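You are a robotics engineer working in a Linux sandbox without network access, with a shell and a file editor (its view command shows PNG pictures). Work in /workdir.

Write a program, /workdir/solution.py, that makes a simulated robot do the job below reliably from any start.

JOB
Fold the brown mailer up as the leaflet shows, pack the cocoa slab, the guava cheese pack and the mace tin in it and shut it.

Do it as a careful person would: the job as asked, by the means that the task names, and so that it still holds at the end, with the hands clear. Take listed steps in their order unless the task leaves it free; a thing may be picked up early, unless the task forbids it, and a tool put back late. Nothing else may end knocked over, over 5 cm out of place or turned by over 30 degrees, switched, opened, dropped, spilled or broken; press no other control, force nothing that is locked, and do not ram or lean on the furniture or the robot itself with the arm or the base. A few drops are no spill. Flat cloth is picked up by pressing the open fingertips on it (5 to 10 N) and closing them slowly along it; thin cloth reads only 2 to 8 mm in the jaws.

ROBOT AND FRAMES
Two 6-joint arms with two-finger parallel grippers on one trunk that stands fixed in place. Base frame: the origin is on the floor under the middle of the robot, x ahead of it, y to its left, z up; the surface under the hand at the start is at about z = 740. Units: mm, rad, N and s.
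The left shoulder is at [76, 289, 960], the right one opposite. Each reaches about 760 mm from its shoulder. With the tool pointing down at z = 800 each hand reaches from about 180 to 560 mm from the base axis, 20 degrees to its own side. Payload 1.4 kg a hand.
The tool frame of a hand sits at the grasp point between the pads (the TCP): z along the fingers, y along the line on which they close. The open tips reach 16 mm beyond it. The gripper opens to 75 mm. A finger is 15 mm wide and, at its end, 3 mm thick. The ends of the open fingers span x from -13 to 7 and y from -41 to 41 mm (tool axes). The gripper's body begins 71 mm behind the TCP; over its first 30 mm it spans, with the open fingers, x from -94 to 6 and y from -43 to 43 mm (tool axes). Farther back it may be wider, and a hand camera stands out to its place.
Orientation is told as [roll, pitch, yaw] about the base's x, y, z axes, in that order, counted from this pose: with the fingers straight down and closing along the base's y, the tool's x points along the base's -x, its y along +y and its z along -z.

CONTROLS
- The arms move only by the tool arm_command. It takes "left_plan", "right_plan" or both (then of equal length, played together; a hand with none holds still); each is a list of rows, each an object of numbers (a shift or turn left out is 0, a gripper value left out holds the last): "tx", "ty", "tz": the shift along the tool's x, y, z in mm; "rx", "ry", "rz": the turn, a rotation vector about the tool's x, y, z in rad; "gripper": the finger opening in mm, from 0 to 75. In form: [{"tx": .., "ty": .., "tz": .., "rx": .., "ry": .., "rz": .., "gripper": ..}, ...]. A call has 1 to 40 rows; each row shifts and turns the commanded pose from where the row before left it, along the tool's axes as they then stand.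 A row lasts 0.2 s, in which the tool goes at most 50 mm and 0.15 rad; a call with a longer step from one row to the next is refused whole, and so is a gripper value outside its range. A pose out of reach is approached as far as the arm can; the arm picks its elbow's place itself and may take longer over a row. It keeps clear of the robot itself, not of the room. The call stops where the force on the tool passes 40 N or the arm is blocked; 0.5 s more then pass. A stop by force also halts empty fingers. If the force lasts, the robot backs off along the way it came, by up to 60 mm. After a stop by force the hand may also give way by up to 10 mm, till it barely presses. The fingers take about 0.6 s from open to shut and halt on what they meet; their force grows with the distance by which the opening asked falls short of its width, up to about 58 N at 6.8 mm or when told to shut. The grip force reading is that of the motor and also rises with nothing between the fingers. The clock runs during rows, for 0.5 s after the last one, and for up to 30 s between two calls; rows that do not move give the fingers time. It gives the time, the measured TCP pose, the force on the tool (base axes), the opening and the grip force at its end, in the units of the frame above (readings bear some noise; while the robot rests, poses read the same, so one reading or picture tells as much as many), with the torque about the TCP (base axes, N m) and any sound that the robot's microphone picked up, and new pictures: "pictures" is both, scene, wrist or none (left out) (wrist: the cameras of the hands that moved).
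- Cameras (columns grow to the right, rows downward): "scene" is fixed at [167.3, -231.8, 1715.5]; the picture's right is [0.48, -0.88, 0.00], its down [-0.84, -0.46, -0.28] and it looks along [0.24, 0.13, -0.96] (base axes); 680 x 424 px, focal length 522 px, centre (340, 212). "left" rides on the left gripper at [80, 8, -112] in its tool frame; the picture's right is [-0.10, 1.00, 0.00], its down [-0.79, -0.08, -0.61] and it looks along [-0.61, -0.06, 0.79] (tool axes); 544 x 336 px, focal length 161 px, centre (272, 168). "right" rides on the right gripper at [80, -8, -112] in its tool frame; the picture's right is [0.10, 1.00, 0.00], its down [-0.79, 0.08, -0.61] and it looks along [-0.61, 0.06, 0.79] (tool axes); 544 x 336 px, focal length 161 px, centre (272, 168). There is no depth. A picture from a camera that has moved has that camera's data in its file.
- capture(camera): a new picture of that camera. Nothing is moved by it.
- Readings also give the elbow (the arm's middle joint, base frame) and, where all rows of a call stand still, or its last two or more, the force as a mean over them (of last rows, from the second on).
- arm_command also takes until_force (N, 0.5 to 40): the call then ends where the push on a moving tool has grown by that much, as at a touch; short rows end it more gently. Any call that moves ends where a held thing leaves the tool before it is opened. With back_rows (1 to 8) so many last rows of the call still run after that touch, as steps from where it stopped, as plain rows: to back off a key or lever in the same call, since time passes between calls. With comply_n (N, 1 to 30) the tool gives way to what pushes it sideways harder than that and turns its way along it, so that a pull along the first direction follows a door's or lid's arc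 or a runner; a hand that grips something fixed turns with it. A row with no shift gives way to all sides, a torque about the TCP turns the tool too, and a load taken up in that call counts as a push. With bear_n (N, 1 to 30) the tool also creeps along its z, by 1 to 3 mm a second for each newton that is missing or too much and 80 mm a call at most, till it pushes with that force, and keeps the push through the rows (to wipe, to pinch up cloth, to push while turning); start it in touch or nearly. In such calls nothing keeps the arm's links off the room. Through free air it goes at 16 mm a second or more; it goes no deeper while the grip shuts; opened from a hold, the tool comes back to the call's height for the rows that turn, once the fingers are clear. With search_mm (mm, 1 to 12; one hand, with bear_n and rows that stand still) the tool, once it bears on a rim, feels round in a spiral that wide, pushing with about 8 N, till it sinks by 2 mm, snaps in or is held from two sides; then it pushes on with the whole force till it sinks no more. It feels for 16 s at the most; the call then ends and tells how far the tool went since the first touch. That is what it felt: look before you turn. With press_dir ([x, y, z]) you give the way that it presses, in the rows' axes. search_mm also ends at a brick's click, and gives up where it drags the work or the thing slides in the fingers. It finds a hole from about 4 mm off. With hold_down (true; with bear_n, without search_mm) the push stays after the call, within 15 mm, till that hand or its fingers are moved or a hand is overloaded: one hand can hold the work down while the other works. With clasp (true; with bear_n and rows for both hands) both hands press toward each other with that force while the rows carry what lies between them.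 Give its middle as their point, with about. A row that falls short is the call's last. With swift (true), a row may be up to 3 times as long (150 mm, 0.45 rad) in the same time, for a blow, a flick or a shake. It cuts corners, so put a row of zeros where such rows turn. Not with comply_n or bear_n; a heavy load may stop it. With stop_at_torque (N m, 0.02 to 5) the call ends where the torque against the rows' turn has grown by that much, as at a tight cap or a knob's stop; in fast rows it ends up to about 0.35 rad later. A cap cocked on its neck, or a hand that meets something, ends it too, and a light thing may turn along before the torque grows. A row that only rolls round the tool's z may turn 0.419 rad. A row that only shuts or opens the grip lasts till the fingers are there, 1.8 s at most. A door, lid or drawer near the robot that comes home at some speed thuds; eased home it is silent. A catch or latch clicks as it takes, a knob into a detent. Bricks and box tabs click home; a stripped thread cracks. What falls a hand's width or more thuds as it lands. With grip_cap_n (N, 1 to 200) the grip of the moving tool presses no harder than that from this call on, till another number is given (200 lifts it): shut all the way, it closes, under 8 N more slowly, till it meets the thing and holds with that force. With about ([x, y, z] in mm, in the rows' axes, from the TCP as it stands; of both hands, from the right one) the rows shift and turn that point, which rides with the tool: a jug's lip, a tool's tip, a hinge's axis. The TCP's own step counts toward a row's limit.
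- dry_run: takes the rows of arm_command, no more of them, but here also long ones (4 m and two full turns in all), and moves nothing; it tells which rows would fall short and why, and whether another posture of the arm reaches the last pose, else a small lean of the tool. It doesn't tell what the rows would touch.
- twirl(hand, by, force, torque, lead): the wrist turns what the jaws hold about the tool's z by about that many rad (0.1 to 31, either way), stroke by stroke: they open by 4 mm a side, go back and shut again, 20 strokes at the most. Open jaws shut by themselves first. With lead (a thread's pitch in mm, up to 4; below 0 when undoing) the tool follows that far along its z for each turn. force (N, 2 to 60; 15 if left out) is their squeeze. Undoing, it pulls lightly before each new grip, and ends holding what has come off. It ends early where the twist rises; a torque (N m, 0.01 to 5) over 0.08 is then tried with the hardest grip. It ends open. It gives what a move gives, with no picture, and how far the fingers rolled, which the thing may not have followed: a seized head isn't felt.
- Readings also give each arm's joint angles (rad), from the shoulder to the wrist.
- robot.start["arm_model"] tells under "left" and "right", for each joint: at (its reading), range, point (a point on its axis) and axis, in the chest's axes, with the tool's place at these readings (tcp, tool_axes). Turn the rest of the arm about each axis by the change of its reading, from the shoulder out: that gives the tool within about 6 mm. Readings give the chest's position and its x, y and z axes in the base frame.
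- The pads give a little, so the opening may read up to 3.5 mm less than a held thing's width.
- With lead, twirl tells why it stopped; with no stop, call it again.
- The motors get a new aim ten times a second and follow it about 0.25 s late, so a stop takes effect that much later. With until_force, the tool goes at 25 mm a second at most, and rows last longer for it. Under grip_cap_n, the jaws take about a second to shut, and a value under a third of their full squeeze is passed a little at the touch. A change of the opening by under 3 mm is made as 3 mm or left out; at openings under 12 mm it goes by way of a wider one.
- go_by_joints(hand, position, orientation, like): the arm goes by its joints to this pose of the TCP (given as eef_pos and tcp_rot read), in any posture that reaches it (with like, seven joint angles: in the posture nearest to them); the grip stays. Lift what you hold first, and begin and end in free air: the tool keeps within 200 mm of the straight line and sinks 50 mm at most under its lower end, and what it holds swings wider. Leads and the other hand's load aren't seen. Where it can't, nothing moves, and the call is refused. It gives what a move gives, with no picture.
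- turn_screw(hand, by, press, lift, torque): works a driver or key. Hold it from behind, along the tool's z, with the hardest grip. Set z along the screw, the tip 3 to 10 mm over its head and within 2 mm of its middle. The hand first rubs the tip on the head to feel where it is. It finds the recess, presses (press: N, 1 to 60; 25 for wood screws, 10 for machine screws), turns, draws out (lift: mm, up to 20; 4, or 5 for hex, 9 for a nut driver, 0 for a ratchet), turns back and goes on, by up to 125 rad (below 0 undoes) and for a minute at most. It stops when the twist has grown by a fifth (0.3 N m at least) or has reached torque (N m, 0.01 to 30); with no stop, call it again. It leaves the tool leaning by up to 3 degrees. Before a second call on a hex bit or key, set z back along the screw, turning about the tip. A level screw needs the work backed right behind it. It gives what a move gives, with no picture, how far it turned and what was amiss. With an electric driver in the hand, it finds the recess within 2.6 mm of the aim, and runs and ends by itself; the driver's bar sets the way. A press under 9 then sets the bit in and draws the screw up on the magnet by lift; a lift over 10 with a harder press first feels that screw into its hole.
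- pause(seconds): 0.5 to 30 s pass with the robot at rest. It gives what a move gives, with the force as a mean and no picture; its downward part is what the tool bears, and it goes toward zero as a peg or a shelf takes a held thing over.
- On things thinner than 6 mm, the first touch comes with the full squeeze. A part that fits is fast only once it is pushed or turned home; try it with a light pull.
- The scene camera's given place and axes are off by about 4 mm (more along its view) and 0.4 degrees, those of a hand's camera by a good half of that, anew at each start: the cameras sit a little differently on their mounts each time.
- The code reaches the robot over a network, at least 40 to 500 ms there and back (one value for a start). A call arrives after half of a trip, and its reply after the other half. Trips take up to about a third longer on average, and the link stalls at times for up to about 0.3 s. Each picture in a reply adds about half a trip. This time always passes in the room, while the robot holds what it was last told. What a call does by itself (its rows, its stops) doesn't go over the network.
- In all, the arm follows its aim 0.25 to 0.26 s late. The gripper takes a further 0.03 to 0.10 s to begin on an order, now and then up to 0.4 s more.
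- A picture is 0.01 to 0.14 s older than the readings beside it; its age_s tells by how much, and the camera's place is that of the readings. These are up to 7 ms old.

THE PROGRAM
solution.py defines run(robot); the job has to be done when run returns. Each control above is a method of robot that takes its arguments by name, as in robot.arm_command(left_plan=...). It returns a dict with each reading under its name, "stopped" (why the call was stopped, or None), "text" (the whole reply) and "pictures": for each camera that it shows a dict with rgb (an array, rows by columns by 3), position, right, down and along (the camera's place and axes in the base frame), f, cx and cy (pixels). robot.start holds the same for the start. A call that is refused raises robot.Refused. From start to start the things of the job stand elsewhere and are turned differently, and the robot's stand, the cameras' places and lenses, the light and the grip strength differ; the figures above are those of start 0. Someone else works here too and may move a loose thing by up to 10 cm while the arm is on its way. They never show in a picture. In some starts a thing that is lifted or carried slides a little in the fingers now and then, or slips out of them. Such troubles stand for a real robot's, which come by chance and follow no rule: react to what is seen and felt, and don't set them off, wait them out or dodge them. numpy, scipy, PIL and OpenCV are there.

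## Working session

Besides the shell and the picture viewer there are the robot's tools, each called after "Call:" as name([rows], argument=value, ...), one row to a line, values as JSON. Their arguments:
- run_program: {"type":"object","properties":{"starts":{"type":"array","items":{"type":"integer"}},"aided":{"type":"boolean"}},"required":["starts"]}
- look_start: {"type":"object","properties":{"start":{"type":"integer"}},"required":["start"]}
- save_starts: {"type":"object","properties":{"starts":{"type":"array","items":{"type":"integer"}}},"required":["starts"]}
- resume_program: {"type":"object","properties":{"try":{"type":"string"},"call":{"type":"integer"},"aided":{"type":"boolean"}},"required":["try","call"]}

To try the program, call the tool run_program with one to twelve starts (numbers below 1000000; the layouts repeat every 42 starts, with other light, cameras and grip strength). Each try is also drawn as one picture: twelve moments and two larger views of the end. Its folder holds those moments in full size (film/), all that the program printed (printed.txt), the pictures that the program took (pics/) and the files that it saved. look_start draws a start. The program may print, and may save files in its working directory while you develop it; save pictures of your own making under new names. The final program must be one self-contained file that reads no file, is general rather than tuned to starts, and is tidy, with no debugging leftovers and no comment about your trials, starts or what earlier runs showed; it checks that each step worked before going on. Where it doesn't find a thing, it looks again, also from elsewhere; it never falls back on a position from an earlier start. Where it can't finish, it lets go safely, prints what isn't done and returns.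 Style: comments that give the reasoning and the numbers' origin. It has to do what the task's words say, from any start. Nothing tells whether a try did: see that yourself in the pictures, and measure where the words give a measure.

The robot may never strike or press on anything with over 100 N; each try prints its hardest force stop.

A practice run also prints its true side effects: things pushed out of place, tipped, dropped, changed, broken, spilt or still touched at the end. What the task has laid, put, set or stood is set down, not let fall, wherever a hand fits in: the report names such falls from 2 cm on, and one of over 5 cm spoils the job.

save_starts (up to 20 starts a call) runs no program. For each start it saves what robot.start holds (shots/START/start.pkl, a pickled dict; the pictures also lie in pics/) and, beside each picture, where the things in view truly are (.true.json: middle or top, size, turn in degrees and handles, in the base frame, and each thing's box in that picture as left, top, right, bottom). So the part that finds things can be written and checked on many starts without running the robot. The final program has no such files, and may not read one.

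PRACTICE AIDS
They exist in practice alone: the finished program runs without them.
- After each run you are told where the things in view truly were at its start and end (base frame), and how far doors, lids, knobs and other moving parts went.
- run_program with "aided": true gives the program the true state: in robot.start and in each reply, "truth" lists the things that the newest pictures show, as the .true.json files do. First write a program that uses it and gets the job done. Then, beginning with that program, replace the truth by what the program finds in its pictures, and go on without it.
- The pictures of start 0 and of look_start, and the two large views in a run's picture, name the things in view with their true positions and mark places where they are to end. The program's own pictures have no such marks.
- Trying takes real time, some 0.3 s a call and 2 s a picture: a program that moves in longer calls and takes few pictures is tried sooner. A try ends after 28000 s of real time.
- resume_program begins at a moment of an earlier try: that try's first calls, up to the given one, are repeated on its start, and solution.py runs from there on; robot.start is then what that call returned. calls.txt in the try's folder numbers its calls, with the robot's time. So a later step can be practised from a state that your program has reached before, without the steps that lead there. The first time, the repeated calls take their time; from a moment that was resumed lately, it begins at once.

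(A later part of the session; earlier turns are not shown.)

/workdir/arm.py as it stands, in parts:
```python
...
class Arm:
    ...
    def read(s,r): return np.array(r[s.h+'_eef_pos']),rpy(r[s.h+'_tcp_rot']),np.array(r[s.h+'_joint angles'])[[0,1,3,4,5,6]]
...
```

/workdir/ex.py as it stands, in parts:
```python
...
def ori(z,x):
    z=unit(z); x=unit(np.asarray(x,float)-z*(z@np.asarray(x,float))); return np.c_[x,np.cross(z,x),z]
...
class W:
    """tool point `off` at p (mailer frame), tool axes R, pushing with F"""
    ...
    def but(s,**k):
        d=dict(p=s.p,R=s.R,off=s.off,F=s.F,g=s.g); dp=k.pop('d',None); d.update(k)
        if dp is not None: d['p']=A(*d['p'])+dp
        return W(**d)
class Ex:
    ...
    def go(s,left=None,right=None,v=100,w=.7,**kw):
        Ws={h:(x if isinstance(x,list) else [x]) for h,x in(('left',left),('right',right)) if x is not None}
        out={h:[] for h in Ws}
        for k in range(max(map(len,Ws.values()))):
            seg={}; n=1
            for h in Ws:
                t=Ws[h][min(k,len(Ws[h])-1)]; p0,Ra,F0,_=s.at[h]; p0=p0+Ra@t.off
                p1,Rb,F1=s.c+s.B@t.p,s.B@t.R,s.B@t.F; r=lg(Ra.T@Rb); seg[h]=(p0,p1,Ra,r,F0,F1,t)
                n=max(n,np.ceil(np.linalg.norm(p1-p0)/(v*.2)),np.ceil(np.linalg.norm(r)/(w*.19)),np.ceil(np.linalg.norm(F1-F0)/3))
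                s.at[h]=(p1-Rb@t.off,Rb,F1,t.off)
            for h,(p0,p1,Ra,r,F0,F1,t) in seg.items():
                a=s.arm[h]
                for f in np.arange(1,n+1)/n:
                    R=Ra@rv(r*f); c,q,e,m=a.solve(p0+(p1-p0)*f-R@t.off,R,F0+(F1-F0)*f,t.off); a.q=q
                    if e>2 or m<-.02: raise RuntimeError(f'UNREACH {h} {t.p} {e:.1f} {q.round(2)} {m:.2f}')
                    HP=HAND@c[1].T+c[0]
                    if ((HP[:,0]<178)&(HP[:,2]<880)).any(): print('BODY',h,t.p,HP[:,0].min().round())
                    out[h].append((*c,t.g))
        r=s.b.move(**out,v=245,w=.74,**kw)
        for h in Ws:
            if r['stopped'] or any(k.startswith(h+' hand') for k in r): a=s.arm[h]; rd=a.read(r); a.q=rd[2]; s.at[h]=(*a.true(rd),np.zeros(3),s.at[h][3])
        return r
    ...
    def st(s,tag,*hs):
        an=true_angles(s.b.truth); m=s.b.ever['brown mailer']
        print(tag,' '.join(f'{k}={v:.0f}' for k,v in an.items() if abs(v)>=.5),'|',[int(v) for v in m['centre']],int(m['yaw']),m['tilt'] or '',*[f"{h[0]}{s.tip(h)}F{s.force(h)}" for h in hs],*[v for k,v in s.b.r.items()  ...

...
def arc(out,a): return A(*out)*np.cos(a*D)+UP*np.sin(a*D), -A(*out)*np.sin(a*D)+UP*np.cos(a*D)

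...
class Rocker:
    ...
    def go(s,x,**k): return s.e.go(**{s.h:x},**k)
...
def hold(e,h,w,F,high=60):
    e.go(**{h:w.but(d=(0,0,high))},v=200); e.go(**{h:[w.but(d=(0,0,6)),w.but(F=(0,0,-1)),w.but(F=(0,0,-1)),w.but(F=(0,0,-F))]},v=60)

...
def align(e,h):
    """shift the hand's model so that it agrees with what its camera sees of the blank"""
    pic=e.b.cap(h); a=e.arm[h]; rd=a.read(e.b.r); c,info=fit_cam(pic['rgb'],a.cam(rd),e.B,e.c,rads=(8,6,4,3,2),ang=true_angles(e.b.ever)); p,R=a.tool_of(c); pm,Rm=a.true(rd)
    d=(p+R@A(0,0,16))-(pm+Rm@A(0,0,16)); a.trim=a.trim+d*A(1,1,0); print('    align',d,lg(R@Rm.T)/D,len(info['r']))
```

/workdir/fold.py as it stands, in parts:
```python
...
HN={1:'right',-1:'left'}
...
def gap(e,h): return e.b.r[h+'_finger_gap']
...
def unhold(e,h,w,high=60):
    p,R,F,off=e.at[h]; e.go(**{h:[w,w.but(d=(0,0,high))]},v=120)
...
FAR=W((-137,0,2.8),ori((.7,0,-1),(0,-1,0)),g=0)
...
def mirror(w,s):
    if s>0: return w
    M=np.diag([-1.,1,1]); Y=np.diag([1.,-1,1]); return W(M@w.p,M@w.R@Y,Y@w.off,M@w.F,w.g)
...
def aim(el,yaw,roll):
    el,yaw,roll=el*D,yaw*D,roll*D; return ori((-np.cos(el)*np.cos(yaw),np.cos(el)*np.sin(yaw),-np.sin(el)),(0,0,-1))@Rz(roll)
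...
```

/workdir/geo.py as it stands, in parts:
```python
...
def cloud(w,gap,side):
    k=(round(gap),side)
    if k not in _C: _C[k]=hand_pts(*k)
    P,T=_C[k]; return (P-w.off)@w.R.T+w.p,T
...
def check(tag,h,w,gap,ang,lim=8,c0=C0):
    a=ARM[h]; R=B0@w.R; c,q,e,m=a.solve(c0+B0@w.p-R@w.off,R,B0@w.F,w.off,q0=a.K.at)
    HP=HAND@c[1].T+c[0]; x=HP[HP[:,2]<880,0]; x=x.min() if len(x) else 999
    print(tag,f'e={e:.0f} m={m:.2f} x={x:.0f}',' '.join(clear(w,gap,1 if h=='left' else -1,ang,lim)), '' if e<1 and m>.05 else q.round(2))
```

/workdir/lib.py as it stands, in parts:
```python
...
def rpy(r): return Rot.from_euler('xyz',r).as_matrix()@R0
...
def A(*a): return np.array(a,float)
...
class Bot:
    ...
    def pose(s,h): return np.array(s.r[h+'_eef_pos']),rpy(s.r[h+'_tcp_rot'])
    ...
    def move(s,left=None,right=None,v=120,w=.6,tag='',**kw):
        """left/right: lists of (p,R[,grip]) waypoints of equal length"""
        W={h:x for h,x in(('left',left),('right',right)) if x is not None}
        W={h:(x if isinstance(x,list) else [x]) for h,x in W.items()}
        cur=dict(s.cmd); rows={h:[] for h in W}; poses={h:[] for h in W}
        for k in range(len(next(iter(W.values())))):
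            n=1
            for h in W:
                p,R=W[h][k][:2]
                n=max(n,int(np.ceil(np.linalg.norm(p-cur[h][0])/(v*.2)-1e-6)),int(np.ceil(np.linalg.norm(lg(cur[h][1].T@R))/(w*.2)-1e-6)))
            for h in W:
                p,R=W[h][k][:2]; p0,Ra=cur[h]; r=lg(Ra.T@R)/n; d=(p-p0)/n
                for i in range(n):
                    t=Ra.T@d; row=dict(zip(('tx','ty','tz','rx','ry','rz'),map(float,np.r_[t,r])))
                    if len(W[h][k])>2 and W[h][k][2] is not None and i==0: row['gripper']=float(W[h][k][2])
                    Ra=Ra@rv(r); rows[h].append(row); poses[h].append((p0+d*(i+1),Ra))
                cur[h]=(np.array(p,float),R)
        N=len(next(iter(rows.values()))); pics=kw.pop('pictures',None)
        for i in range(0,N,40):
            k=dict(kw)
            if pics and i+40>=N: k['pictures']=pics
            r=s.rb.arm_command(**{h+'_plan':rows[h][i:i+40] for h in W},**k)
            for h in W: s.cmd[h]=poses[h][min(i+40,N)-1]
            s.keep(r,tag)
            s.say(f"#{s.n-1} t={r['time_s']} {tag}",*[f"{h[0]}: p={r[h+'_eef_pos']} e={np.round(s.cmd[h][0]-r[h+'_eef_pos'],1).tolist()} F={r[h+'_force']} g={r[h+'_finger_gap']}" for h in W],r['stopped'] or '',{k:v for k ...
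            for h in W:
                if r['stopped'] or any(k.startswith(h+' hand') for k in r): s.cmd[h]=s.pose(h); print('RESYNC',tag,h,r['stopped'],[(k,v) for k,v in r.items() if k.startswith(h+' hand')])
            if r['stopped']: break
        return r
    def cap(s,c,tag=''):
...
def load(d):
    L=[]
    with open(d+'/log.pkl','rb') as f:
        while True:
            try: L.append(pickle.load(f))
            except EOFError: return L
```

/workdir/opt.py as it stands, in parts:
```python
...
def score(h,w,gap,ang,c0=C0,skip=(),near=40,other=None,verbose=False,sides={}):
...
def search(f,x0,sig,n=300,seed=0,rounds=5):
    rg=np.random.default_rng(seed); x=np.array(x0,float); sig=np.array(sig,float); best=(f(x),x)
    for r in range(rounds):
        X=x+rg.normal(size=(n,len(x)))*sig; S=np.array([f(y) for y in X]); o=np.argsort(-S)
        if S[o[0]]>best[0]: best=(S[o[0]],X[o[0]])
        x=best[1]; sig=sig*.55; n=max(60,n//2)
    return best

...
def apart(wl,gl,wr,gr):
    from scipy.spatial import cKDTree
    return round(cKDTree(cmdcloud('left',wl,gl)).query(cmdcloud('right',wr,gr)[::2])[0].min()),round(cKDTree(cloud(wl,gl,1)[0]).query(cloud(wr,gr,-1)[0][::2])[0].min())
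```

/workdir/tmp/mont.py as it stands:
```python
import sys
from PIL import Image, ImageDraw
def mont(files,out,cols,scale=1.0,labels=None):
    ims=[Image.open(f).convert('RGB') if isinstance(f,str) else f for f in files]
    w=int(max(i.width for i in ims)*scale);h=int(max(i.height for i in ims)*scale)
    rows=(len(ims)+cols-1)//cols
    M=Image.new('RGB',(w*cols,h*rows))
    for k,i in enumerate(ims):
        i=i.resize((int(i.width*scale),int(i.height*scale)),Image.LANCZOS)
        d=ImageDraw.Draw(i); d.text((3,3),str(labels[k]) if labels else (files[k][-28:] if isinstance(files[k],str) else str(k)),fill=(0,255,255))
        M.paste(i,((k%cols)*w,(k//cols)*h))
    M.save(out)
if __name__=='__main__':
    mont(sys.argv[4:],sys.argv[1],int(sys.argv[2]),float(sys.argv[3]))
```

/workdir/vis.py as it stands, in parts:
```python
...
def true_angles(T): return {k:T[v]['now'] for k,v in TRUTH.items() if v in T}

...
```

View /workdir/tmp/m.png

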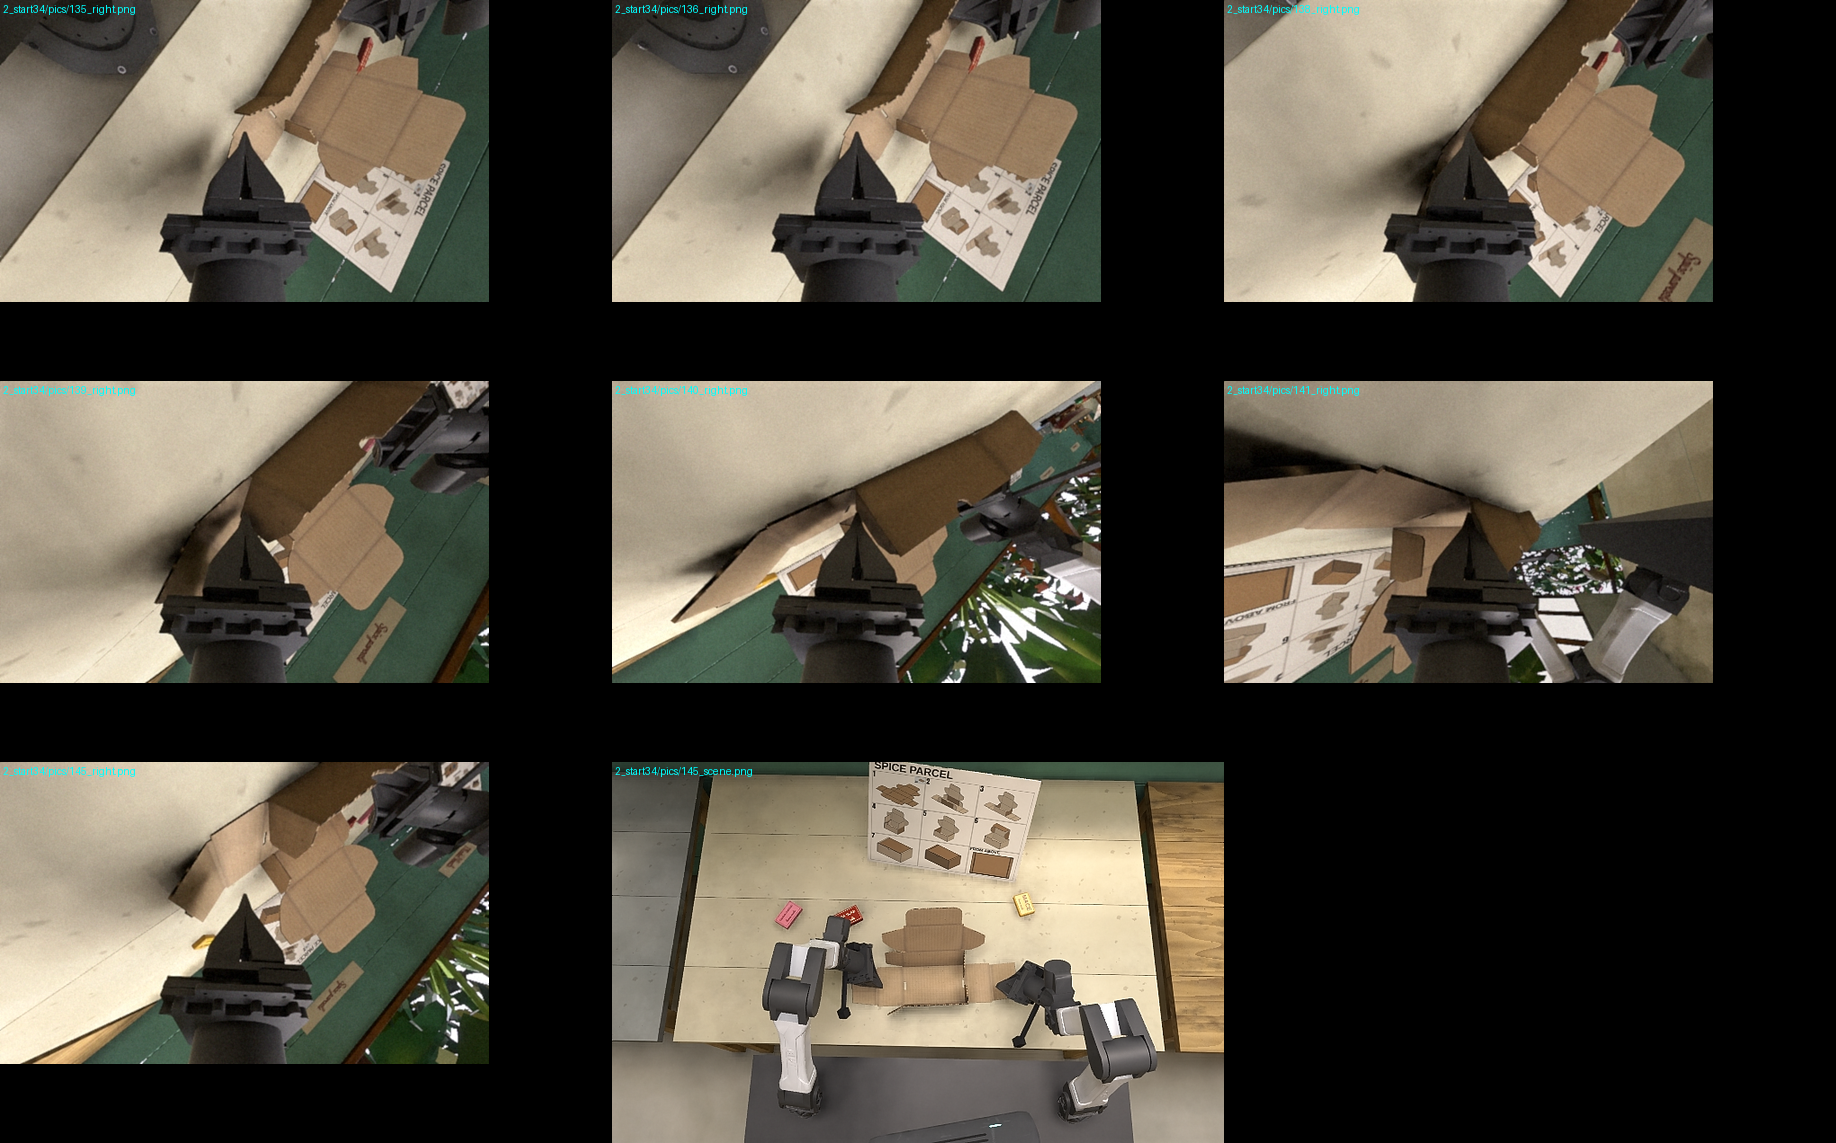

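```bash
cd /workdir && cat >> fold.py <<'E'
def fork(u,z,t,lean,g,F=(0,0,0),finger=1,v=8,gc=None):
    """closing in the u-z plane; (u,z) = tip of the upper/inner finger (finger=1), of the outer one (-1) or the middle (0)"""
    R=ori((-np.sin(t*D),0,-np.cos(t*D)),(0,-1,0)); sg=np.sign(R[:,1]@A(-np.cos(t*D),0,np.sin(t*D)))
    return W((u,v,z),R@Ry(-lean*D),(6,sg*finger*g/2,16),F,g if gc is None else gc)
def lift_at(a,F=0):
    d,n=arc((1,0,0),a); r=np.interp(a,[2,20],[104,108])
    return fork(83.3+r*d[0],1.4+r*d[2],np.interp(a,[2,30],[52,58]),np.interp(a,[5,70],[0,35]),np.interp(a,[32,68],[0,58]),n*F)
def turn_at(t,F=0):
    w=fork(86,np.interp(t,[0,58],[48,57]),t,35,58,finger=-1); w.F=A(-np.sin(t*D),0,-np.cos(t*D))*F; return w
def down_at(z,g,F=0,gc=None): return fork(85.5,z,0,35,g,(0,0,-F),finger=-1,gc=gc)
FLOOR=W((-42,5,2.8),ori((.25,.6,-1),(0,-1,0)),(6,0,16),g=0)
def roll(e,s):
    h=HN[s]; M=lambda w:mirror(w,s); G=lambda x,**k: e.go(**{h:[M(w) for w in x]},**k)
    w=lift_at(2); G([w.but(d=(55,0,50))],v=150,pictures='wrist'); align(e,h); G([w.but(d=(50,0,3)),w],v=60,pictures='wrist'); e.st('under',h)
    for a,b,F0,F1 in((2,32,0,1),(32,68,1,1.5),(68,105,1.5,2)):
        n=12; G([lift_at(x,F) for x,F in zip(np.linspace(a,b,n),np.linspace(F0,F1,n))],v=60,pictures='wrist'); e.st(f'lift {b}',h)
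    for a,b in((57,30),(30,0)):
        G([turn_at(x,3) for x in np.linspace(a,b,6)],v=40,pictures='wrist'); e.st(f'turn {b}',h)
    G([down_at(z,g,2) for z,g in zip(np.linspace(48,20,7),np.linspace(58,40,7))],v=30,pictures='wrist'); e.st('down',h)
    G([down_at(20,g,2) for g in np.linspace(36,16,6) for _ in(0,1)],v=30,pictures='wrist'); e.st('shut16',h); print(gap(e,h),e.b.r[h+'_gripper_force'])
    G([down_at(20,9.5,2,0)]*6,v=30,pictures='both'); e.st('squeezed',h); print(gap(e,h),e.b.r[h+'_gripper_force'],e.b.r['text'][-300:])
E
cat > tmp/c12.py <<'E'
import sys; sys.path.insert(0,'/workdir')
from opt import *
from fold import *
base={'front':76,'back':75,'innerR':24,'innerL':24,'fearR':91,'fearL':90,'bearL':90,'wingR':18,'bearR':94}
def an(o,t,i): return {**base,'outerR':o,'topR':t,'innerR':i}
H=FLOOR.but(F=(0,0,-22))
check('floor','left',H,0,base)
for w,a in((lift_at(2),an(0,0,24)),(lift_at(32,1),an(20,3,28)),(lift_at(68,1),an(55,8,33)),(lift_at(105,2),an(90,12,38)),(turn_at(30,3),an(90,35,50)),(turn_at(0,3),an(90,50,60)),(down_at(20,40,2),an(90,70,75)),(down_at(20,10,2),an(90,90,90))):
    check(str(w.p),'right',w,w.g,a); print('     ',apart(H,0,w,w.g),apart(mirror(w,-1),w.g,down_at(20,10,5),10))
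E
python3 tmp/c12.py
```

```text
floor e=0 m=0.72 x=163 base/tip:0 fearL/finger:0 fearL/body:0 bearL/finger:7 
[187.2   8.    5. ] e=0 m=0.63 x=282 innerR/tip:2 innerR/finger:0 
      (260, 216) (245, 240)
[174.9   8.   58.6] e=0 m=0.51 x=253 innerR/tip:0 innerR/finger:0 
      (244, 194) (218, 216)
[123.8   8.  101.5] e=0 m=0.36 x=226 innerR/tip:2 
      (195, 143) (164, 160)
[ 55.3   8.  105.7] e=0 m=0.37 x=222 outerR/tip:1 innerR/tip:7 
      (126, 76) (94, 92)
[86.   8.  52.7] e=0 m=0.57 x=218 outerR/tip:1 outerR/finger:6 innerR/tip:5 
      (105, 56) (79, 75)
[86.  8. 48.] e=0 m=0.92 x=218 outerR/tip:1 outerR/finger:1 topR/tip:2 topR/finger:2 innerR/tip:0 innerR/finger:4 
      (93, 38) (51, 43)
[85.5  8.  20. ] e=0 m=0.87 x=220 fearR/finger:5 bearR/tip:7 bearR/finger:7 outerR/tip:1 outerR/finger:1 topR/finger:2 innerR/tip:0 innerR/finger:2 
      (96, 39) (66, 60)
[85.5  8.  20. ] e=0 m=0.82 x=220 fearR/finger:2 bearR/tip:0 bearR/finger:0 outerR/tip:1 outerR/finger:1 topR/finger:1 innerR/tip:0 innerR/finger:0 
      (112, 54) (82, 75)
```

```bash
cd /workdir && cat > tmp/c13.py <<'E'
import sys; sys.path.insert(0,'/workdir')
from opt import *
from fold import *
from scipy.spatial import cKDTree
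base={'front':80,'back':80,'innerR':24,'innerL':24,'fearR':91,'fearL':-26,'bearL':-14,'wingR':18,'bearR':94}
oth=cKDTree(np.concatenate([cloud(w,w.g,-1)[0][::3] for w in(turn_at(20),turn_at(0),down_at(20,40))]))
def mk(x): return mirror(W((55,x[3],2.8),aim(*x[:3]),(0,0,16),(0,0,-22),0),-1)
def f(x,v=False):
    w=mk(x); s=score('left',w,0,base,skip=('base','outerL'),verbose=v); o=oth.query(cloud(w,0,1)[0][::4])[0].min()
    return (s,o) if v else min(s,o/4)
for x0 in((50,10,30,0),(45,20,50,0),(55,0,0,0)):
    s,x=search(f,x0,(6,12,20,8),n=60,rounds=3); print(round(s),x.round(),f(x,True))
E
python3 tmp/c13.py
```

```text
9 [50. 18.  4.  3.] (({'clear': 9, 'joint': 69, 'keep': 56}, 'innerL', 'cam'), np.float64(36.72546833773758))
9 [49. 25.  1. 11.] (({'clear': 9, 'joint': 66, 'keep': 45}, 'lid', 'body'), np.float64(34.51030351312277))
12 [ 46. -10. -33.   4.] (({'clear': 12, 'joint': 27, 'keep': 72}, 'wingL', 'body'), np.float64(52.390787844657666))
```

```bash
cd /workdir && python3 - <<'E'
s=open('fold.py').read()
s=s.replace("FLOOR=W((-42,5,2.8),ori((.25,.6,-1),(0,-1,0)),(6,0,16),g=0)","FLOOR=mirror(W((55,4,2.8),aim(46,-10,-33),g=0),-1)")
open('fold.py','w').write(s)
E
python3 tmp/c12.py | head -3; cat > solution.py <<'E'
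import sys; sys.path.insert(0,'/workdir')
from fold import *
def run(robot):
    e=Ex(robot,34); unhold(e,'left',FAR,70); e.go(left=FLOOR.but(d=(-40,0,70)),pictures='wrist'); align(e,'left'); hold(e,'left',FLOOR,24,30); roll(e,1)
E
```

```text
floor e=0 m=0.28 x=248 base/tip:0 base/finger:4 fearL/finger:0 bearL/finger:0 bearL/body:3 table/finger:7 
[187.2   8.    5. ] e=0 m=0.63 x=282 innerR/tip:2 innerR/finger:0 
      (263, 237) (245, 240)
```

Call:
resume_program(try="042_start34", call=109, aided=true)

```text
start 34: the program ran to its end; ended at 327 s after 16 calls; force stops 0; side effects: spice mailer is still touched; spice mailer right side is still touched; spice mailer right inner is still touched; picture: runs/043_start34/film.png
truly, at the start (base frame, mm): brown mailer middle [341.0, 49.0, 741.0], turned -81.0 degrees; cocoa slab middle [543.0, 255.0, 748.0], turned -61.0 degrees; brown mailer inside top [345.0, 50.0, 743.0], turned -81.0 degrees; guava cheese pack middle [552.0, 411.0, 748.0], turned -31.0 degrees; mace tin middle [595.0, -233.0, 748.0], turned -163.0 degrees; brown mailer right wall top middle [365.0, -101.0, 741.0], turned to -0.0 degrees (shut 90.0, open 0.0); brown mailer right outer wall middle [359.0, -65.0, 741.0], turned to -0.0 degrees (shut 90.0, open 0.0); brown mailer right front ear middle [276.0, -65.0, 741.0], turned to -0.0 degrees (shut 90.0, open 0.0); brown mailer right inner wall middle [370.0, -135.0, 741.0], turned to -0.0 degrees (shut 90.0, open 0.0); brown mailer right back ear middle [439.0, -39.0, 741.0], turned to 0.0 degrees (shut 90.0, open 0.0); brown mailer front wall middle [259.0, 36.0, 741.0], turned to 0.0 degrees (shut 90.0, open 0.0); brown mailer left inner wall middle [313.0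, 234.0, 741.0], turned to -0.0 degrees (shut 90.0, open 0.0); brown mailer left wall top middle [318.0, 199.0, 741.0], turned to -0.0 degrees (shut 90.0, open 0.0); brown mailer left outer wall middle [324.0, 164.0, 741.0], turned to -0.0 degrees (shut 90.0, open 0.0); brown mailer back wall middle [425.0, 62.0, 741.0], turned to -0.0 degrees (shut 90.0, open 0.0); brown mailer left front ear middle [244.0, 138.0, 741.0], turned to -0.0 degrees (shut 90.0, open 0.0)
truly, at the end (base frame, mm): brown mailer middle [366.0, 15.0, 742.0], turned -87.0 degrees; cocoa slab middle [543.0, 255.0, 748.0], turned -61.0 degrees; brown mailer inside top [370.0, 16.0, 743.0], turned -87.0 degrees; guava cheese pack middle [552.0, 411.0, 748.0], turned -31.0 degrees; mace tin middle [595.0, -233.0, 748.0], turned -163.0 degrees; brown mailer right inner wall middle [371.0, -62.0, 779.0], turned to 123.0 degrees (shut 90.0, open 0.0); brown mailer right outer wall middle [371.0, -68.0, 774.0], turned to 90.4 degrees (shut 90.0, open 0.0); brown mailer right wall top middle [371.0, -65.0, 808.0], turned to 56.4 degrees (shut 90.0, open 0.0); brown mailer right back ear middle [413.0, -62.0, 779.0], turned to 89.8 degrees (shut 90.0, open 0.0); brown mailer right front ear middle [334.0, -67.0, 777.0], turned to 89.8 degrees (shut 90.0, open 0.0); brown mailer left outer wall middle [359.0, 131.0, 742.0], turned to -0.0 degrees (shut 90.0, open 0.0); brown mailer left back ear middle [428.0, 121.0, 769.0], turned to -14.3 degrees (shut 90.0, open 0.0); brown mailer back wall middle [429.0, 19.0, 772.0], turned to 68.5 degrees (shut 90.0, open 0.0); brown mailer left front ear middle [292.0, 111.0, 770.0], turned to -26.1 degrees (shut 90.0, open 0.0); brown mailer front wall middle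 [307.0, 12.0, 773.0], turned to 76.6 degrees (shut 90.0, open 0.0); brown mailer left wall top middle [357.0, 167.0, 743.0], turned to 0.4 degrees (shut 90.0, open 0.0)
truly, parts that move: brown mailer right wall top turns from 90 (shut) to 0 (open) degrees: -0 at the start, -0.5 to 56.4 on the way, 56.4 at the end; brown mailer right outer wall turns from 90 (shut) to 0 (open) degrees: -0 at the start, -0 to 93.9 on the way, 90.4 at the end; brown mailer right front ear turns from 90 (shut) to 0 (open) degrees: -0 at the start, -26.2 to 151.7 on the way, 89.8 at the end; brown mailer right inner wall turns from 90 (shut) to 0 (open) degrees: -0 at the start, -0 to 131.3 on the way, 123 at the end; brown mailer right back ear turns from 90 (shut) to 0 (open) degrees: 0 at the start, -14.4 to 157.1 on the way, 89.8 at the end; brown mailer front wall turns from 90 (shut) to 0 (open) degrees: 0 at the start, 0 to 84.8 on the way, 76.6 at the end; brown mailer left inner wall turns from 90 (shut) to 0 (open) degrees: -0 at the start, -0 to 24.6 on the way, 24.6 at the end; brown mailer left wall top turns from 90 (shut) to 0 (open) degrees: -0 at the start, -0 to 0.5 on the way, 0.4 at the end
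    align [1.4 2.  2.8] [-0.2 -0.  -0.4] 133
    align [-0.7  1.2  3. ] [ 0.4 -0.3 -0.4] 107
under front=76 back=68 bearR=94 outerR=1 topR=2 innerR=27 fearL=-26 bearL=-14 topL=0 innerL=25 | [366, 11, 741] -87  r[189.2   9.5   2.5]F[-0.5 -0.3  0.1]
lift 32 front=76 back=68 bearR=94 outerR=17 topR=6 innerR=37 fearL=-26 bearL=-14 topL=0 innerL=25 | [366, 11, 741] -87  r[174.8   8.8  57.1]F[-0.2  0.1  1.6]
lift 68 front=76 back=68 bearR=94 outerR=48 topR=9 innerR=44 wingR=18 fearL=-26 bearL=-14 topL=0 | [366, 11, 741] -87  r[121.8  10.6 104.8]F[-0.1 -0.6  0.5]
lift 105 back=68 fearR=91 bearR=94 outerR=90 topR=5 innerR=36 wingR=18 fearL=-26 bearL=-14 topL=0 | [366, 11, 741] -87  r[ 53.2   6.4 107.1]F[-1.1 -0.1 -0.5]
turn 30 front=76 back=68 fearR=106 bearR=100 outerR=94 topR=14 innerR=64 fearL=-26 bearL=-14 topL=0 | [366, 11, 741] -87  r[83.5  5.4 49.4]F[ 0.7 -1.4  0.5]
turn 0 front=76 back=68 fearR=102 bearR=97 outerR=93 topR=12 innerR=106 fearL=-26 bearL=-14 topL=0 | [366, 11, 741] -87  r[86.3  4.9 44.1]F[ 0.4 -0.6 -0.7]
down front=76 back=68 fearR=90 bearR=90 outerR=90 topR=15 innerR=131 fearL=-26 bearL=-14 topL=0 | [366, 11, 741] -87  r[85.7  8.9 22.6]F[-0.6  1.1 -3.9]
RESYNC  right stopped in row 4 (right hand): the held thing left the tool; the commanded pose is now the measured one []
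shut16 front=76 back=68 fearR=90 bearR=90 outerR=90 topR=26 innerR=128 fearL=-26 bearL=-14 topL=0 | [366, 11, 742] -87  r[77.2  9.2 22.1]F[0. 0. 0.]
31.4 2.0
squeezed front=77 back=68 fearR=90 bearR=90 outerR=90 topR=56 innerR=123 fearL=-26 bearL=-14 | [366, 15, 742] -87  r[81.   9.  20.3]F[ 0.5 -0.1 -1.7]
8.2 46.2  8.2
right_gripper_force: 46.2
right_joint angles: [0.756, 0.461, 0.0, 2.208, -0.086, 1.922, 0.583]
right_elbow: [160.0, -206.1, 1196.0]
right joints allow a turn about the tool's z of: [1.396, -2.793]
chest position: [0.1, -0.0, 959.9]
chest axes: [[1.0, 0.0, 0.0], [0.0, 1.0, 0.0], [0.0, 0.0, 1.0]]
```

```bash
cd /workdir; python3 - <<'E'
from lib import *
L=load('runs/043_start34')
for r in L[-3:]: print([k for k in r if k not in L[0]]); 
print(L[-1]['text'][:600]); print(L[-2]['text'][:300])
for t in L[-1]['truth']:
    if 'right' in t['name'] and 'wall' in t['name']: print(t)
E
cat runs/043_start34/calls.txt | tail -8; python3 tmp/mont.py tmp/m.png 2 1.5 $(ls runs/043_start34/pics/*right.png | tail -4)
```

```text
[]
['stopped in row 4 (right hand)']
['left_mean force', 'right_mean force']
time_s: 327.0
left_eef_pos: [365.1, 70.7, 763.8]
left_tcp_rot: [0.562, -0.632, -2.465]
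left_force: [-0.2, 0.2, 3.5]
left_mean force: [-0.31, 0.09, 2.86]
left_torque: [-0.02, -0.01, 0.0]
left_finger_gap: 0.0
left_gripper_force: 40.9
left_joint angles: [0.428, 0.539, 0.0, 2.283, -0.033, 0.815, -1.707]
left_elbow: [201.0, 236.0, 1186.9]
right_eef_pos: [372.9, -52.3, 783.9]
right_tcp_rot: [0.059, -0.647, 0.052]
right_force: [0.3, 0.9, 0.9]
right_mean force: [0.2, 1.47, 2.0]
right_torque: [-0.22, -0.08, -0.02]
right_finger_gap: 8.2
right_gripper_force: 46.2
right_joint angles: [0.756, 0.461, 0.0, 2
time_s: 325.0
left_eef_pos: [365.4, 67.2, 766.4]
left_tcp_rot: [0.587, -0.644, -2.485]
left_force: [-0.1, 0.6, 2.1]
left_torque: [-0.05, -0.08, -0.03]
left_finger_gap: 0.0
left_gripper_force: 40.3
left_joint angles: [0.428, 0.539, 0.0, 2.285, -0.045, 0.794, -1.709]
left_elbow: [201.0, 236.0, 1186.9]
{'name': 'brown mailer right inner wall', 'centre': [371.0, -62.0, 779.0], 'handles': [[371.0, -61.0, 754.0]], 'moves': 'turns', 'axis': [-1.0, -0.06, 0.0], 'pivot': [371.0, -62.0, 810.0], 'now': 123.1, 'shut_open': [90.0, 0.0]}
{'name': 'brown mailer right outer wall', 'centre': [371.0, -68.0, 774.0], 'moves': 'turns', 'axis': [-1.0, -0.06, 0.0], 'pivot': [371.0, -68.0, 741.0], 'now': 90.4, 'shut_open': [90.0, 0.0]}
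{'name': 'brown mailer right wall top', 'centre': [371.0, -65.0, 808.0], 'moves': 'turns', 'axis': [-1.0, -0.06, 0.0], 'pivot': [371.0, -68.0, 807.0], 'now': 56.3, 'shut_open': [90.0, 0.0]}
118 310.9 s arm_command
119 314.0 s arm_command
120 317.1 s arm_command
121 319.0 s arm_command
122 321.0 s arm_command
123 323.2 s arm_command
124 325.0 s arm_command
125 327.0 s arm_command
```

View /workdir/tmp/m.png

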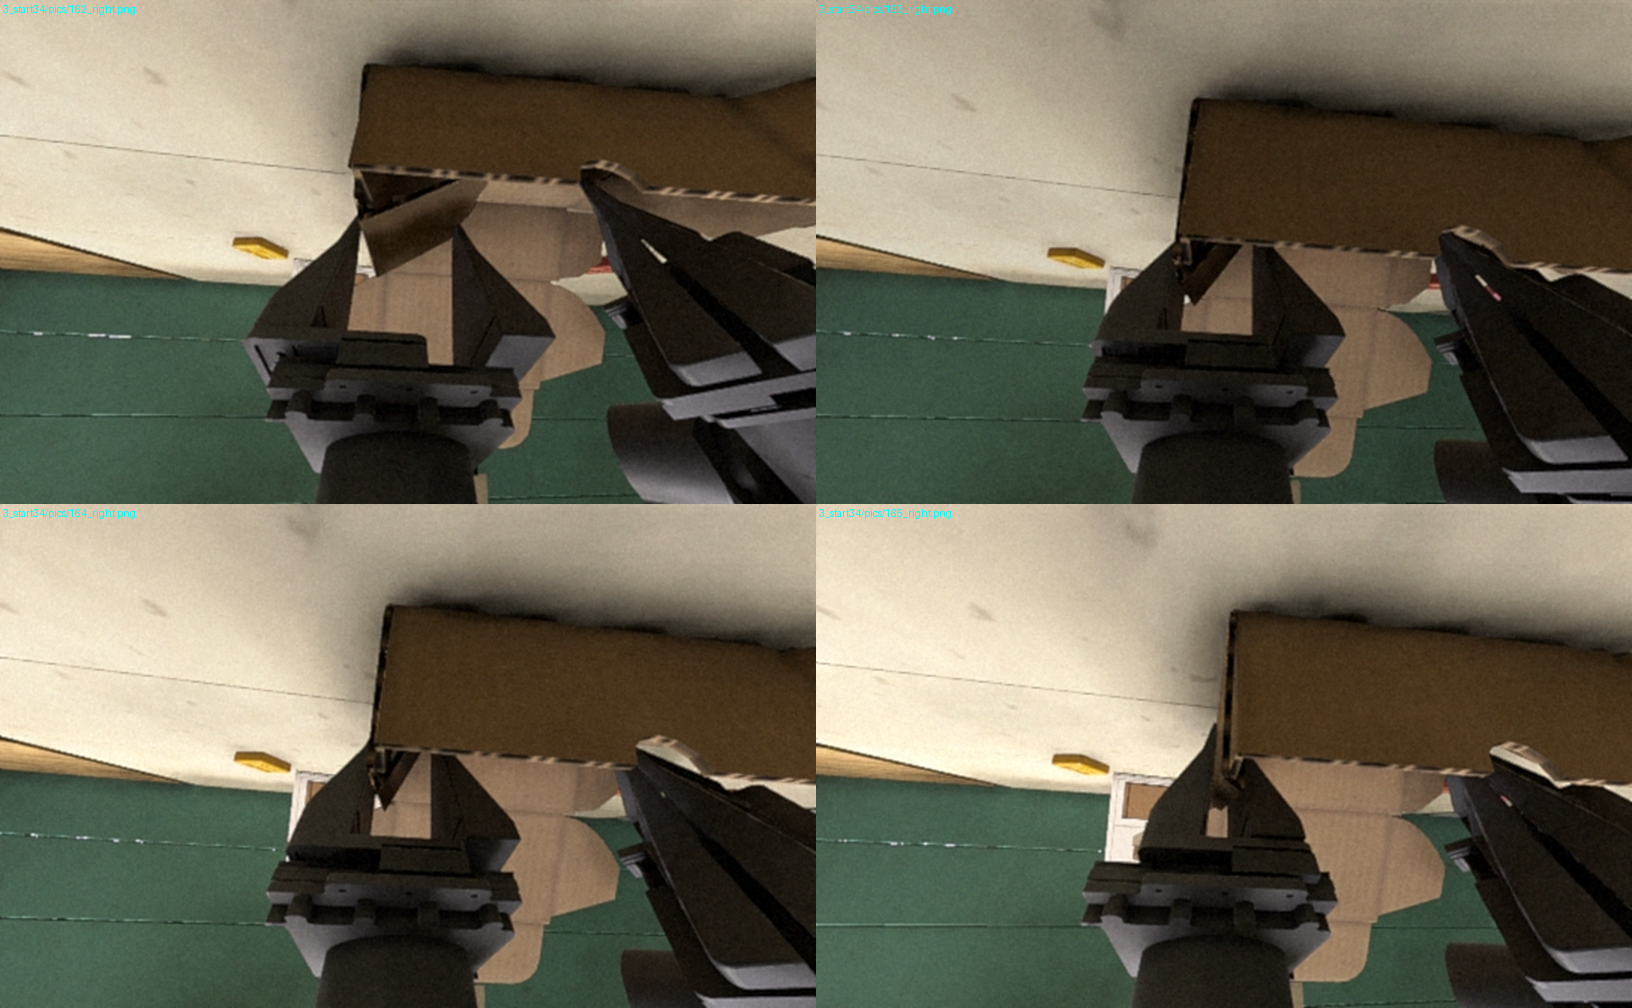

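View /workdir/runs/043_start34/film.png

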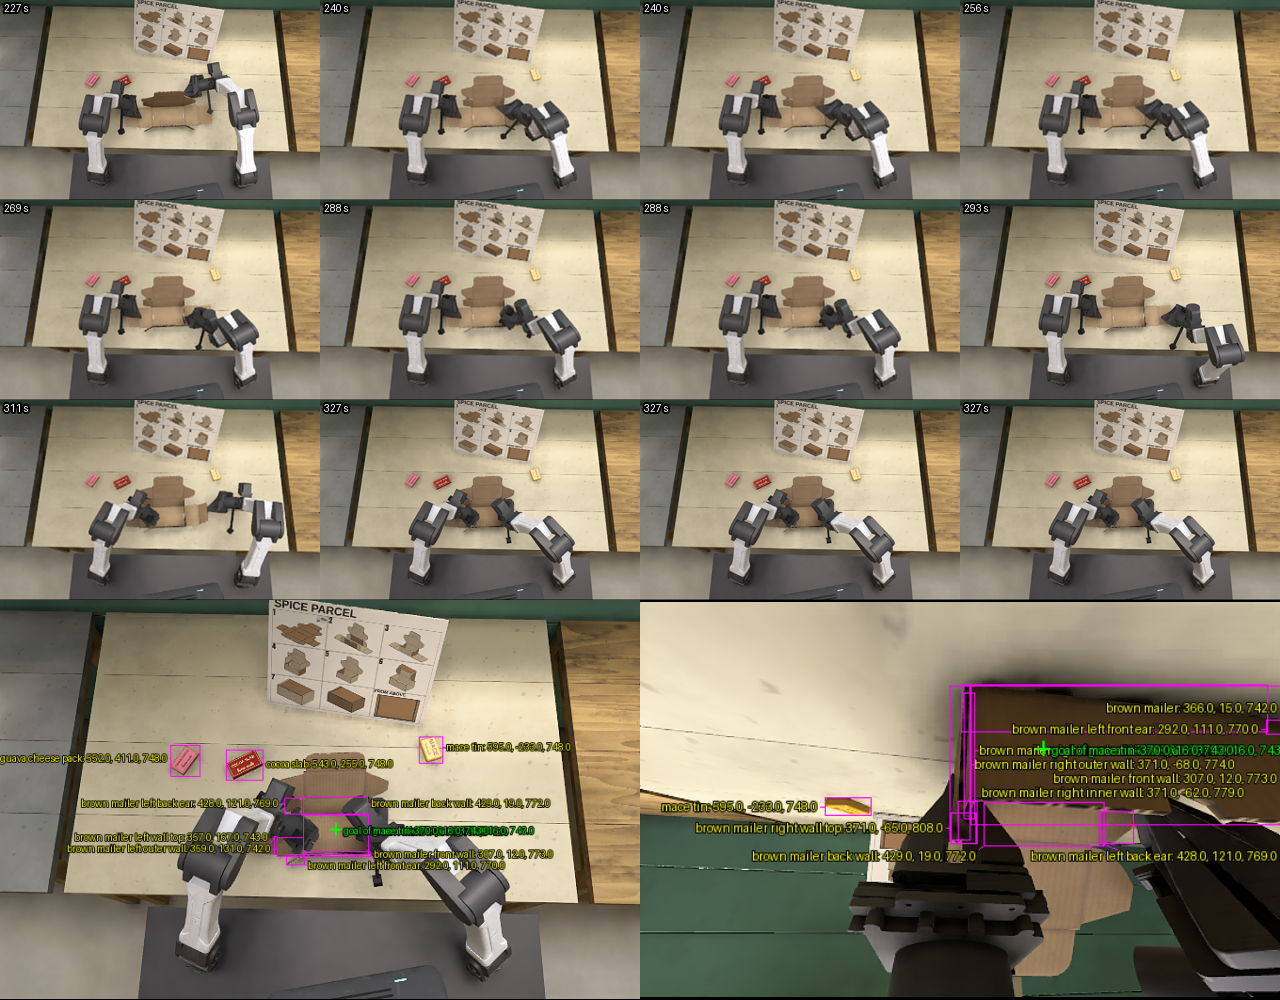

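```bash
cd /workdir && python3 - <<'E'
from vis import *
import glob
for d in sorted(glob.glob('runs/0[01]*')):
    try: L=load(d)
    except Exception: continue
    o=[]
    for r in L:
        T={t['name'].replace('brown mailer ',''):t for t in r.get('truth',[])}; a=true_angles(T)
        for s in 'RL':
            if abs(a.get('top'+s,0))>2: o.append((round(a.get('outer'+s,-99)),round(a['top'+s]),round(a.get('inner'+s,-99))))
    if o: print(d,o)
E
```

```text
runs/007_start0 [(4, 3, 3)]
runs/010_start34 [(4, 5, 5), (7, 12, 12), (8, 26, 15), (0, 5, -1), (0, 5, -1), (0, 5, -99), (0, 5, -99), (0, 5, -99), (0, 5, -1), (0, 5, -1), (0, 5, -1), (0, 5, -1)]
runs/011_start34 [(7, 7, 6)]
runs/012_start34 [(5, 4, 3), (9, 10, 9), (14, 16, 14), (0, 2, -2), (0, 2, -2), (0, 2, -2), (0, 2, -2), (0, 2, -2), (0, 3, -2), (0, 3, -1), (0, 3, -1), (0, 3, -1), (0, 3, -1), (0, 3, -1), (0, 3, -1), (0, 3, -1), (0, 3, -1), (0, 3, -1), (0, 3, -1), (0, 3, -1), (0, 3, -1), (0, 3, -1), (0, 3, -1), (0, 3, -1), (0, 3, -1), (0, 3, -1), (0, 3, -1), (0, 3, -1)]
```

```bash
cd /workdir
python3 - <<'E'
s=open('lib.py').read()
s=s.replace("""            if r['stopped']: break
""","""            if r['stopped']: s.cmd={h:s.pose(h) for h in s.cmd}; break
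""")
open('lib.py','w').write(s)
s=open('ex.py').read()
s=s.replace("        for h in Ws:\n            if r['stopped'] or","        for h in s.arm:\n            if r['stopped'] or")
s=s.replace("if 'sound' in k or 'heard' in k]","if 'sound' in k or 'heard' in k or 'micro' in k],*[l for l in s.b.r['text'].split('\\n') if 'click' in l]")
open('ex.py','w').write(s)
E
cat > solution.py <<'E'
import sys; sys.path.insert(0,'/workdir')
from fold import *
def run(robot):
    e=Ex(robot,34); r=load('/workdir/runs/043_start34')[-2]; e.b.cmd['left']=(A(*r['left_eef_pos']),rpy(r['left_tcp_rot']))
    e.c=e.c-A(0,1,0)*0; h='right'
    e.go(left=[FLOOR.but(F=(0,0,-5)),FLOOR.but(F=(0,0,-20))],v=50)
    def S(t): e.st(t,h); print('    ',gap(e,h),e.b.r[h+'_gripper_force'],e.b.r[h+'_force'])
    e.go(right=[down_at(20,g,0) for g in(15,25,35,45,45,45)],v=30,pictures='wrist'); S('open')
    e.go(right=[down_at(20,g,0,0) for g in np.linspace(42,10,9)]+[down_at(20,10,0,0)]*8,v=30,pictures='wrist',grip_cap_n=10); S('again')
    for z in(15,10,6):
        e.go(right=[down_at(z,10,6,0)]*4,v=30,pictures='wrist'); S(f'z{z}')
    for F in(15,25,35):
        e.go(right=[down_at(6,10,F,0)]*4,v=30,pictures='wrist'); S(f'F{F}')
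    e.go(right=[down_at(12,10,0,0)]*4,v=30,pictures='wrist'); S('relaxed')
    e.go(right=[down_at(15,g,0) for g in(15,25,35,45,45,45)],v=30,pictures='wrist'); S('open')
E
```

```text
(no output)
```

Call:
resume_program(try="043_start34", call=125, aided=true)

```text
start 34: the program ran to its end; ended at 348 s after 11 calls; force stops 0; side effects: spice mailer is still touched; spice mailer right inner is still touched; spice mailer right roll is still touched; picture: runs/044_start34/film.png
truly, at the start (base frame, mm): brown mailer middle [341.0, 49.0, 741.0], turned -81.0 degrees; cocoa slab middle [543.0, 255.0, 748.0], turned -61.0 degrees; brown mailer inside top [345.0, 50.0, 743.0], turned -81.0 degrees; guava cheese pack middle [552.0, 411.0, 748.0], turned -31.0 degrees; mace tin middle [595.0, -233.0, 748.0], turned -163.0 degrees; brown mailer right wall top middle [365.0, -101.0, 741.0], turned to -0.0 degrees (shut 90.0, open 0.0); brown mailer right outer wall middle [359.0, -65.0, 741.0], turned to -0.0 degrees (shut 90.0, open 0.0); brown mailer right front ear middle [276.0, -65.0, 741.0], turned to -0.0 degrees (shut 90.0, open 0.0); brown mailer right inner wall middle [370.0, -135.0, 741.0], turned to -0.0 degrees (shut 90.0, open 0.0); brown mailer right back ear middle [439.0, -39.0, 741.0], turned to 0.0 degrees (shut 90.0, open 0.0); brown mailer front wall middle [259.0, 36.0, 741.0], turned to 0.0 degrees (shut 90.0, open 0.0); brown mailer left inner wall middle [313.0, 234.0, 741.0], turned to -0.0 degrees (shut 90.0, open 0.0); brown mailer left wall top middle [318.0, 199.0, 741.0], turned to -0.0 degrees (shut 90.0, open 0.0); brown mailer left outer wall middle [324.0, 164.0, 741.0], turned to -0.0 degrees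 (shut 90.0, open 0.0); brown mailer back wall middle [425.0, 62.0, 741.0], turned to -0.0 degrees (shut 90.0, open 0.0); brown mailer left front ear middle [244.0, 138.0, 741.0], turned to -0.0 degrees (shut 90.0, open 0.0)
truly, at the end (base frame, mm): brown mailer middle [366.0, 15.0, 741.0], turned -87.0 degrees; cocoa slab middle [543.0, 255.0, 748.0], turned -61.0 degrees; brown mailer inside top [370.0, 16.0, 743.0], turned -87.0 degrees; guava cheese pack middle [552.0, 411.0, 748.0], turned -31.0 degrees; mace tin middle [595.0, -233.0, 748.0], turned -163.0 degrees; brown mailer right outer wall middle [371.0, -69.0, 774.0], turned to 88.6 degrees (shut 90.0, open 0.0); brown mailer right inner wall middle [370.0, -49.0, 781.0], turned to 85.8 degrees (shut 90.0, open 0.0); brown mailer right front ear middle [335.0, -67.0, 776.0], turned to 89.1 degrees (shut 90.0, open 0.0); brown mailer right back ear middle [413.0, -62.0, 779.0], turned to 89.1 degrees (shut 90.0, open 0.0); brown mailer right wall top middle [371.0, -66.0, 808.0], turned to 68.8 degrees (shut 90.0, open 0.0); brown mailer left outer wall middle [359.0, 131.0, 742.0], turned to 0.0 degrees (shut 90.0, open 0.0); brown mailer left back ear middle [428.0, 121.0, 768.0], turned to -14.3 degrees (shut 90.0, open 0.0); brown mailer back wall middle [429.0, 19.0, 772.0], turned to 68.0 degrees (shut 90.0, open 0.0); brown mailer left front ear middle [292.0, 111.0, 770.0], turned to -26.1 degrees (shut 90.0, open 0.0); brown mailer front wall middle [308.0, 12.0, 773.0], turned to 78.5 degrees (shut 90.0, open 0.0); brown mailer left wall top middle [357.0, 167.0, 742.0], turned to 0.4 degrees (shut 90.0, open 0.0)
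truly, parts that move: brown mailer right wall top turns from 90 (shut) to 0 (open) degrees: -0 at the start, -0.5 to 68.8 on the way, 68.8 at the end; brown mailer right outer wall turns from 90 (shut) to 0 (open) degrees: -0 at the start, -0 to 93.9 on the way, 88.6 at the end; brown mailer right front ear turns from 90 (shut) to 0 (open) degrees: -0 at the start, -0 to 106.2 on the way, 89.1 at the end; brown mailer right inner wall turns from 90 (shut) to 0 (open) degrees: -0 at the start, -0 to 131.3 on the way, 85.8 at the end; brown mailer right back ear turns from 90 (shut) to 0 (open) degrees: 0 at the start, 0 to 100.2 on the way, 89.1 at the end; brown mailer front wall turns from 90 (shut) to 0 (open) degrees: 0 at the start, 0 to 78.5 on the way, 78.5 at the end; brown mailer left inner wall turns from 90 (shut) to 0 (open) degrees: -0 at the start, -0 to 24.6 on the way, 24.6 at the end; brown mailer left wall top turns from 90 (shut) to 0 (open) degrees: -0 at the start, -0 to 0.5 on the way, 0.4 at the end
]
     44.6 0.5 [0.2, -1.5, 0.5]
again front=77 back=68 fearR=90 bearR=90 outerR=90 topR=54 innerR=122 fearL=-26 bearL=-14 | [366, 15, 741] -87  r[84.1  9.6 19.2]F[ 0.4 -1.   1.3]
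     12.0 6.4 [0.8, -1.0, -0.8]
z15 front=77 back=68 fearR=90 bearR=90 outerR=90 topR=57 innerR=122 fearL=-26 bearL=-14 | [366, 15, 741] -87  r[84.   8.2 17. ]F[-0.6  1.2 -8.1]
     9.4 10.3 [-0.2, 0.2, 7.1]
z10 front=78 back=68 fearR=90 bearR=90 outerR=90 topR=58 innerR=121 fearL=-26 bearL=-14 | [366, 15, 741] -87  r[84.3  8.3 16.2]F[ -1.4   3.1 -11.6]
     9.4 9.1 [-3.3, -1.4, 9.7]
z6 front=78 back=68 fearR=90 bearR=90 outerR=90 topR=58 innerR=121 fearL=-26 bearL=-14 | [366, 15, 741] -87  r[84.5  9.2 13.1]F[ -1.5   3.  -11.9]
     9.1 7.7 [-1.2, -0.9, 10.3]
F15 front=78 back=68 fearR=90 bearR=90 outerR=90 topR=57 innerR=122 fearL=-26 bearL=-14 | [366, 15, 741] -87  r[82.9  6.   3.3]F[ -0.2  -0.3 -13.7]
     9.6 10.0 [1.9, 0.2, 16.6]
BODY right [85.5  8.   6. ] 171.0
BODY right [85.5  8.   6. ] 165.0
BODY right [85.5  8.   6. ] 158.0
BODY right [85.5  8.   6. ] 158.0
BODY right [85.5  8.   6. ] 158.0
BODY right [85.5  8.   6. ] 158.0
RESYNC  right None [('right hand out of reach, approached as far as the arm can', "row 3 (row 3: the arm would meet the robot's body; short by 7.0 mm and 0.017 rad)")]
F25 front=78 back=68 fearR=90 bearR=90 outerR=90 topR=57 innerR=122 fearL=-26 bearL=-14 | [366, 15, 741] -87  r[84.3  1.5  0.5]F[0. 0. 0.]
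     9.4 8.6 [1.4, 0.4, 19.9]
BODY right [85.5  8.   6. ] 175.0
BODY right [85.5  8.   6. ] 168.0
BODY right [85.5  8.   6. ] 161.0
BODY right [85.5  8.   6. ] 154.0
BODY right [85.5  8.   6. ] 147.0
BODY right [85.5  8.   6. ] 140.0
BODY right [85.5  8.   6. ] 133.0
BODY right [85.5  8.   6. ] 133.0
BODY right [85.5  8.   6. ] 133.0
BODY right [85.5  8.   6. ] 133.0
RESYNC  right None [('right hand out of reach, approached as far as the arm can', "row 1 (row 1: the arm would meet the robot's body; short by 13.0 mm and 0.035 rad)")]
F35 front=78 back=68 fearR=90 bearR=90 outerR=90 topR=58 innerR=122 fearL=-26 bearL=-14 | [366, 15, 741] -87  r[84.6  1.6  0.4]F[0. 0. 0.]
     9.3 7.8 [0.5, 0.9, 20.0]
relaxed front=78 back=68 fearR=90 bearR=90 outerR=90 topR=58 innerR=121 fearL=-26 bearL=-14 | [366, 15, 741] -87  r[84.7  4.1  2.2]F[ 2.2 -3.9  8.2]
     9.1 7.8 [2.3, 1.0, 11.0]
open front=78 back=68 fearR=89 bearR=89 outerR=89 topR=69 innerR=86 fearL=-26 bearL=-14 | [366, 15, 741] -87  r[90.4 -1.4 -0.2]F[ 1.  -2.3  9. ]
     45.0 0.0 [5.3, -0.4, 13.0]
```

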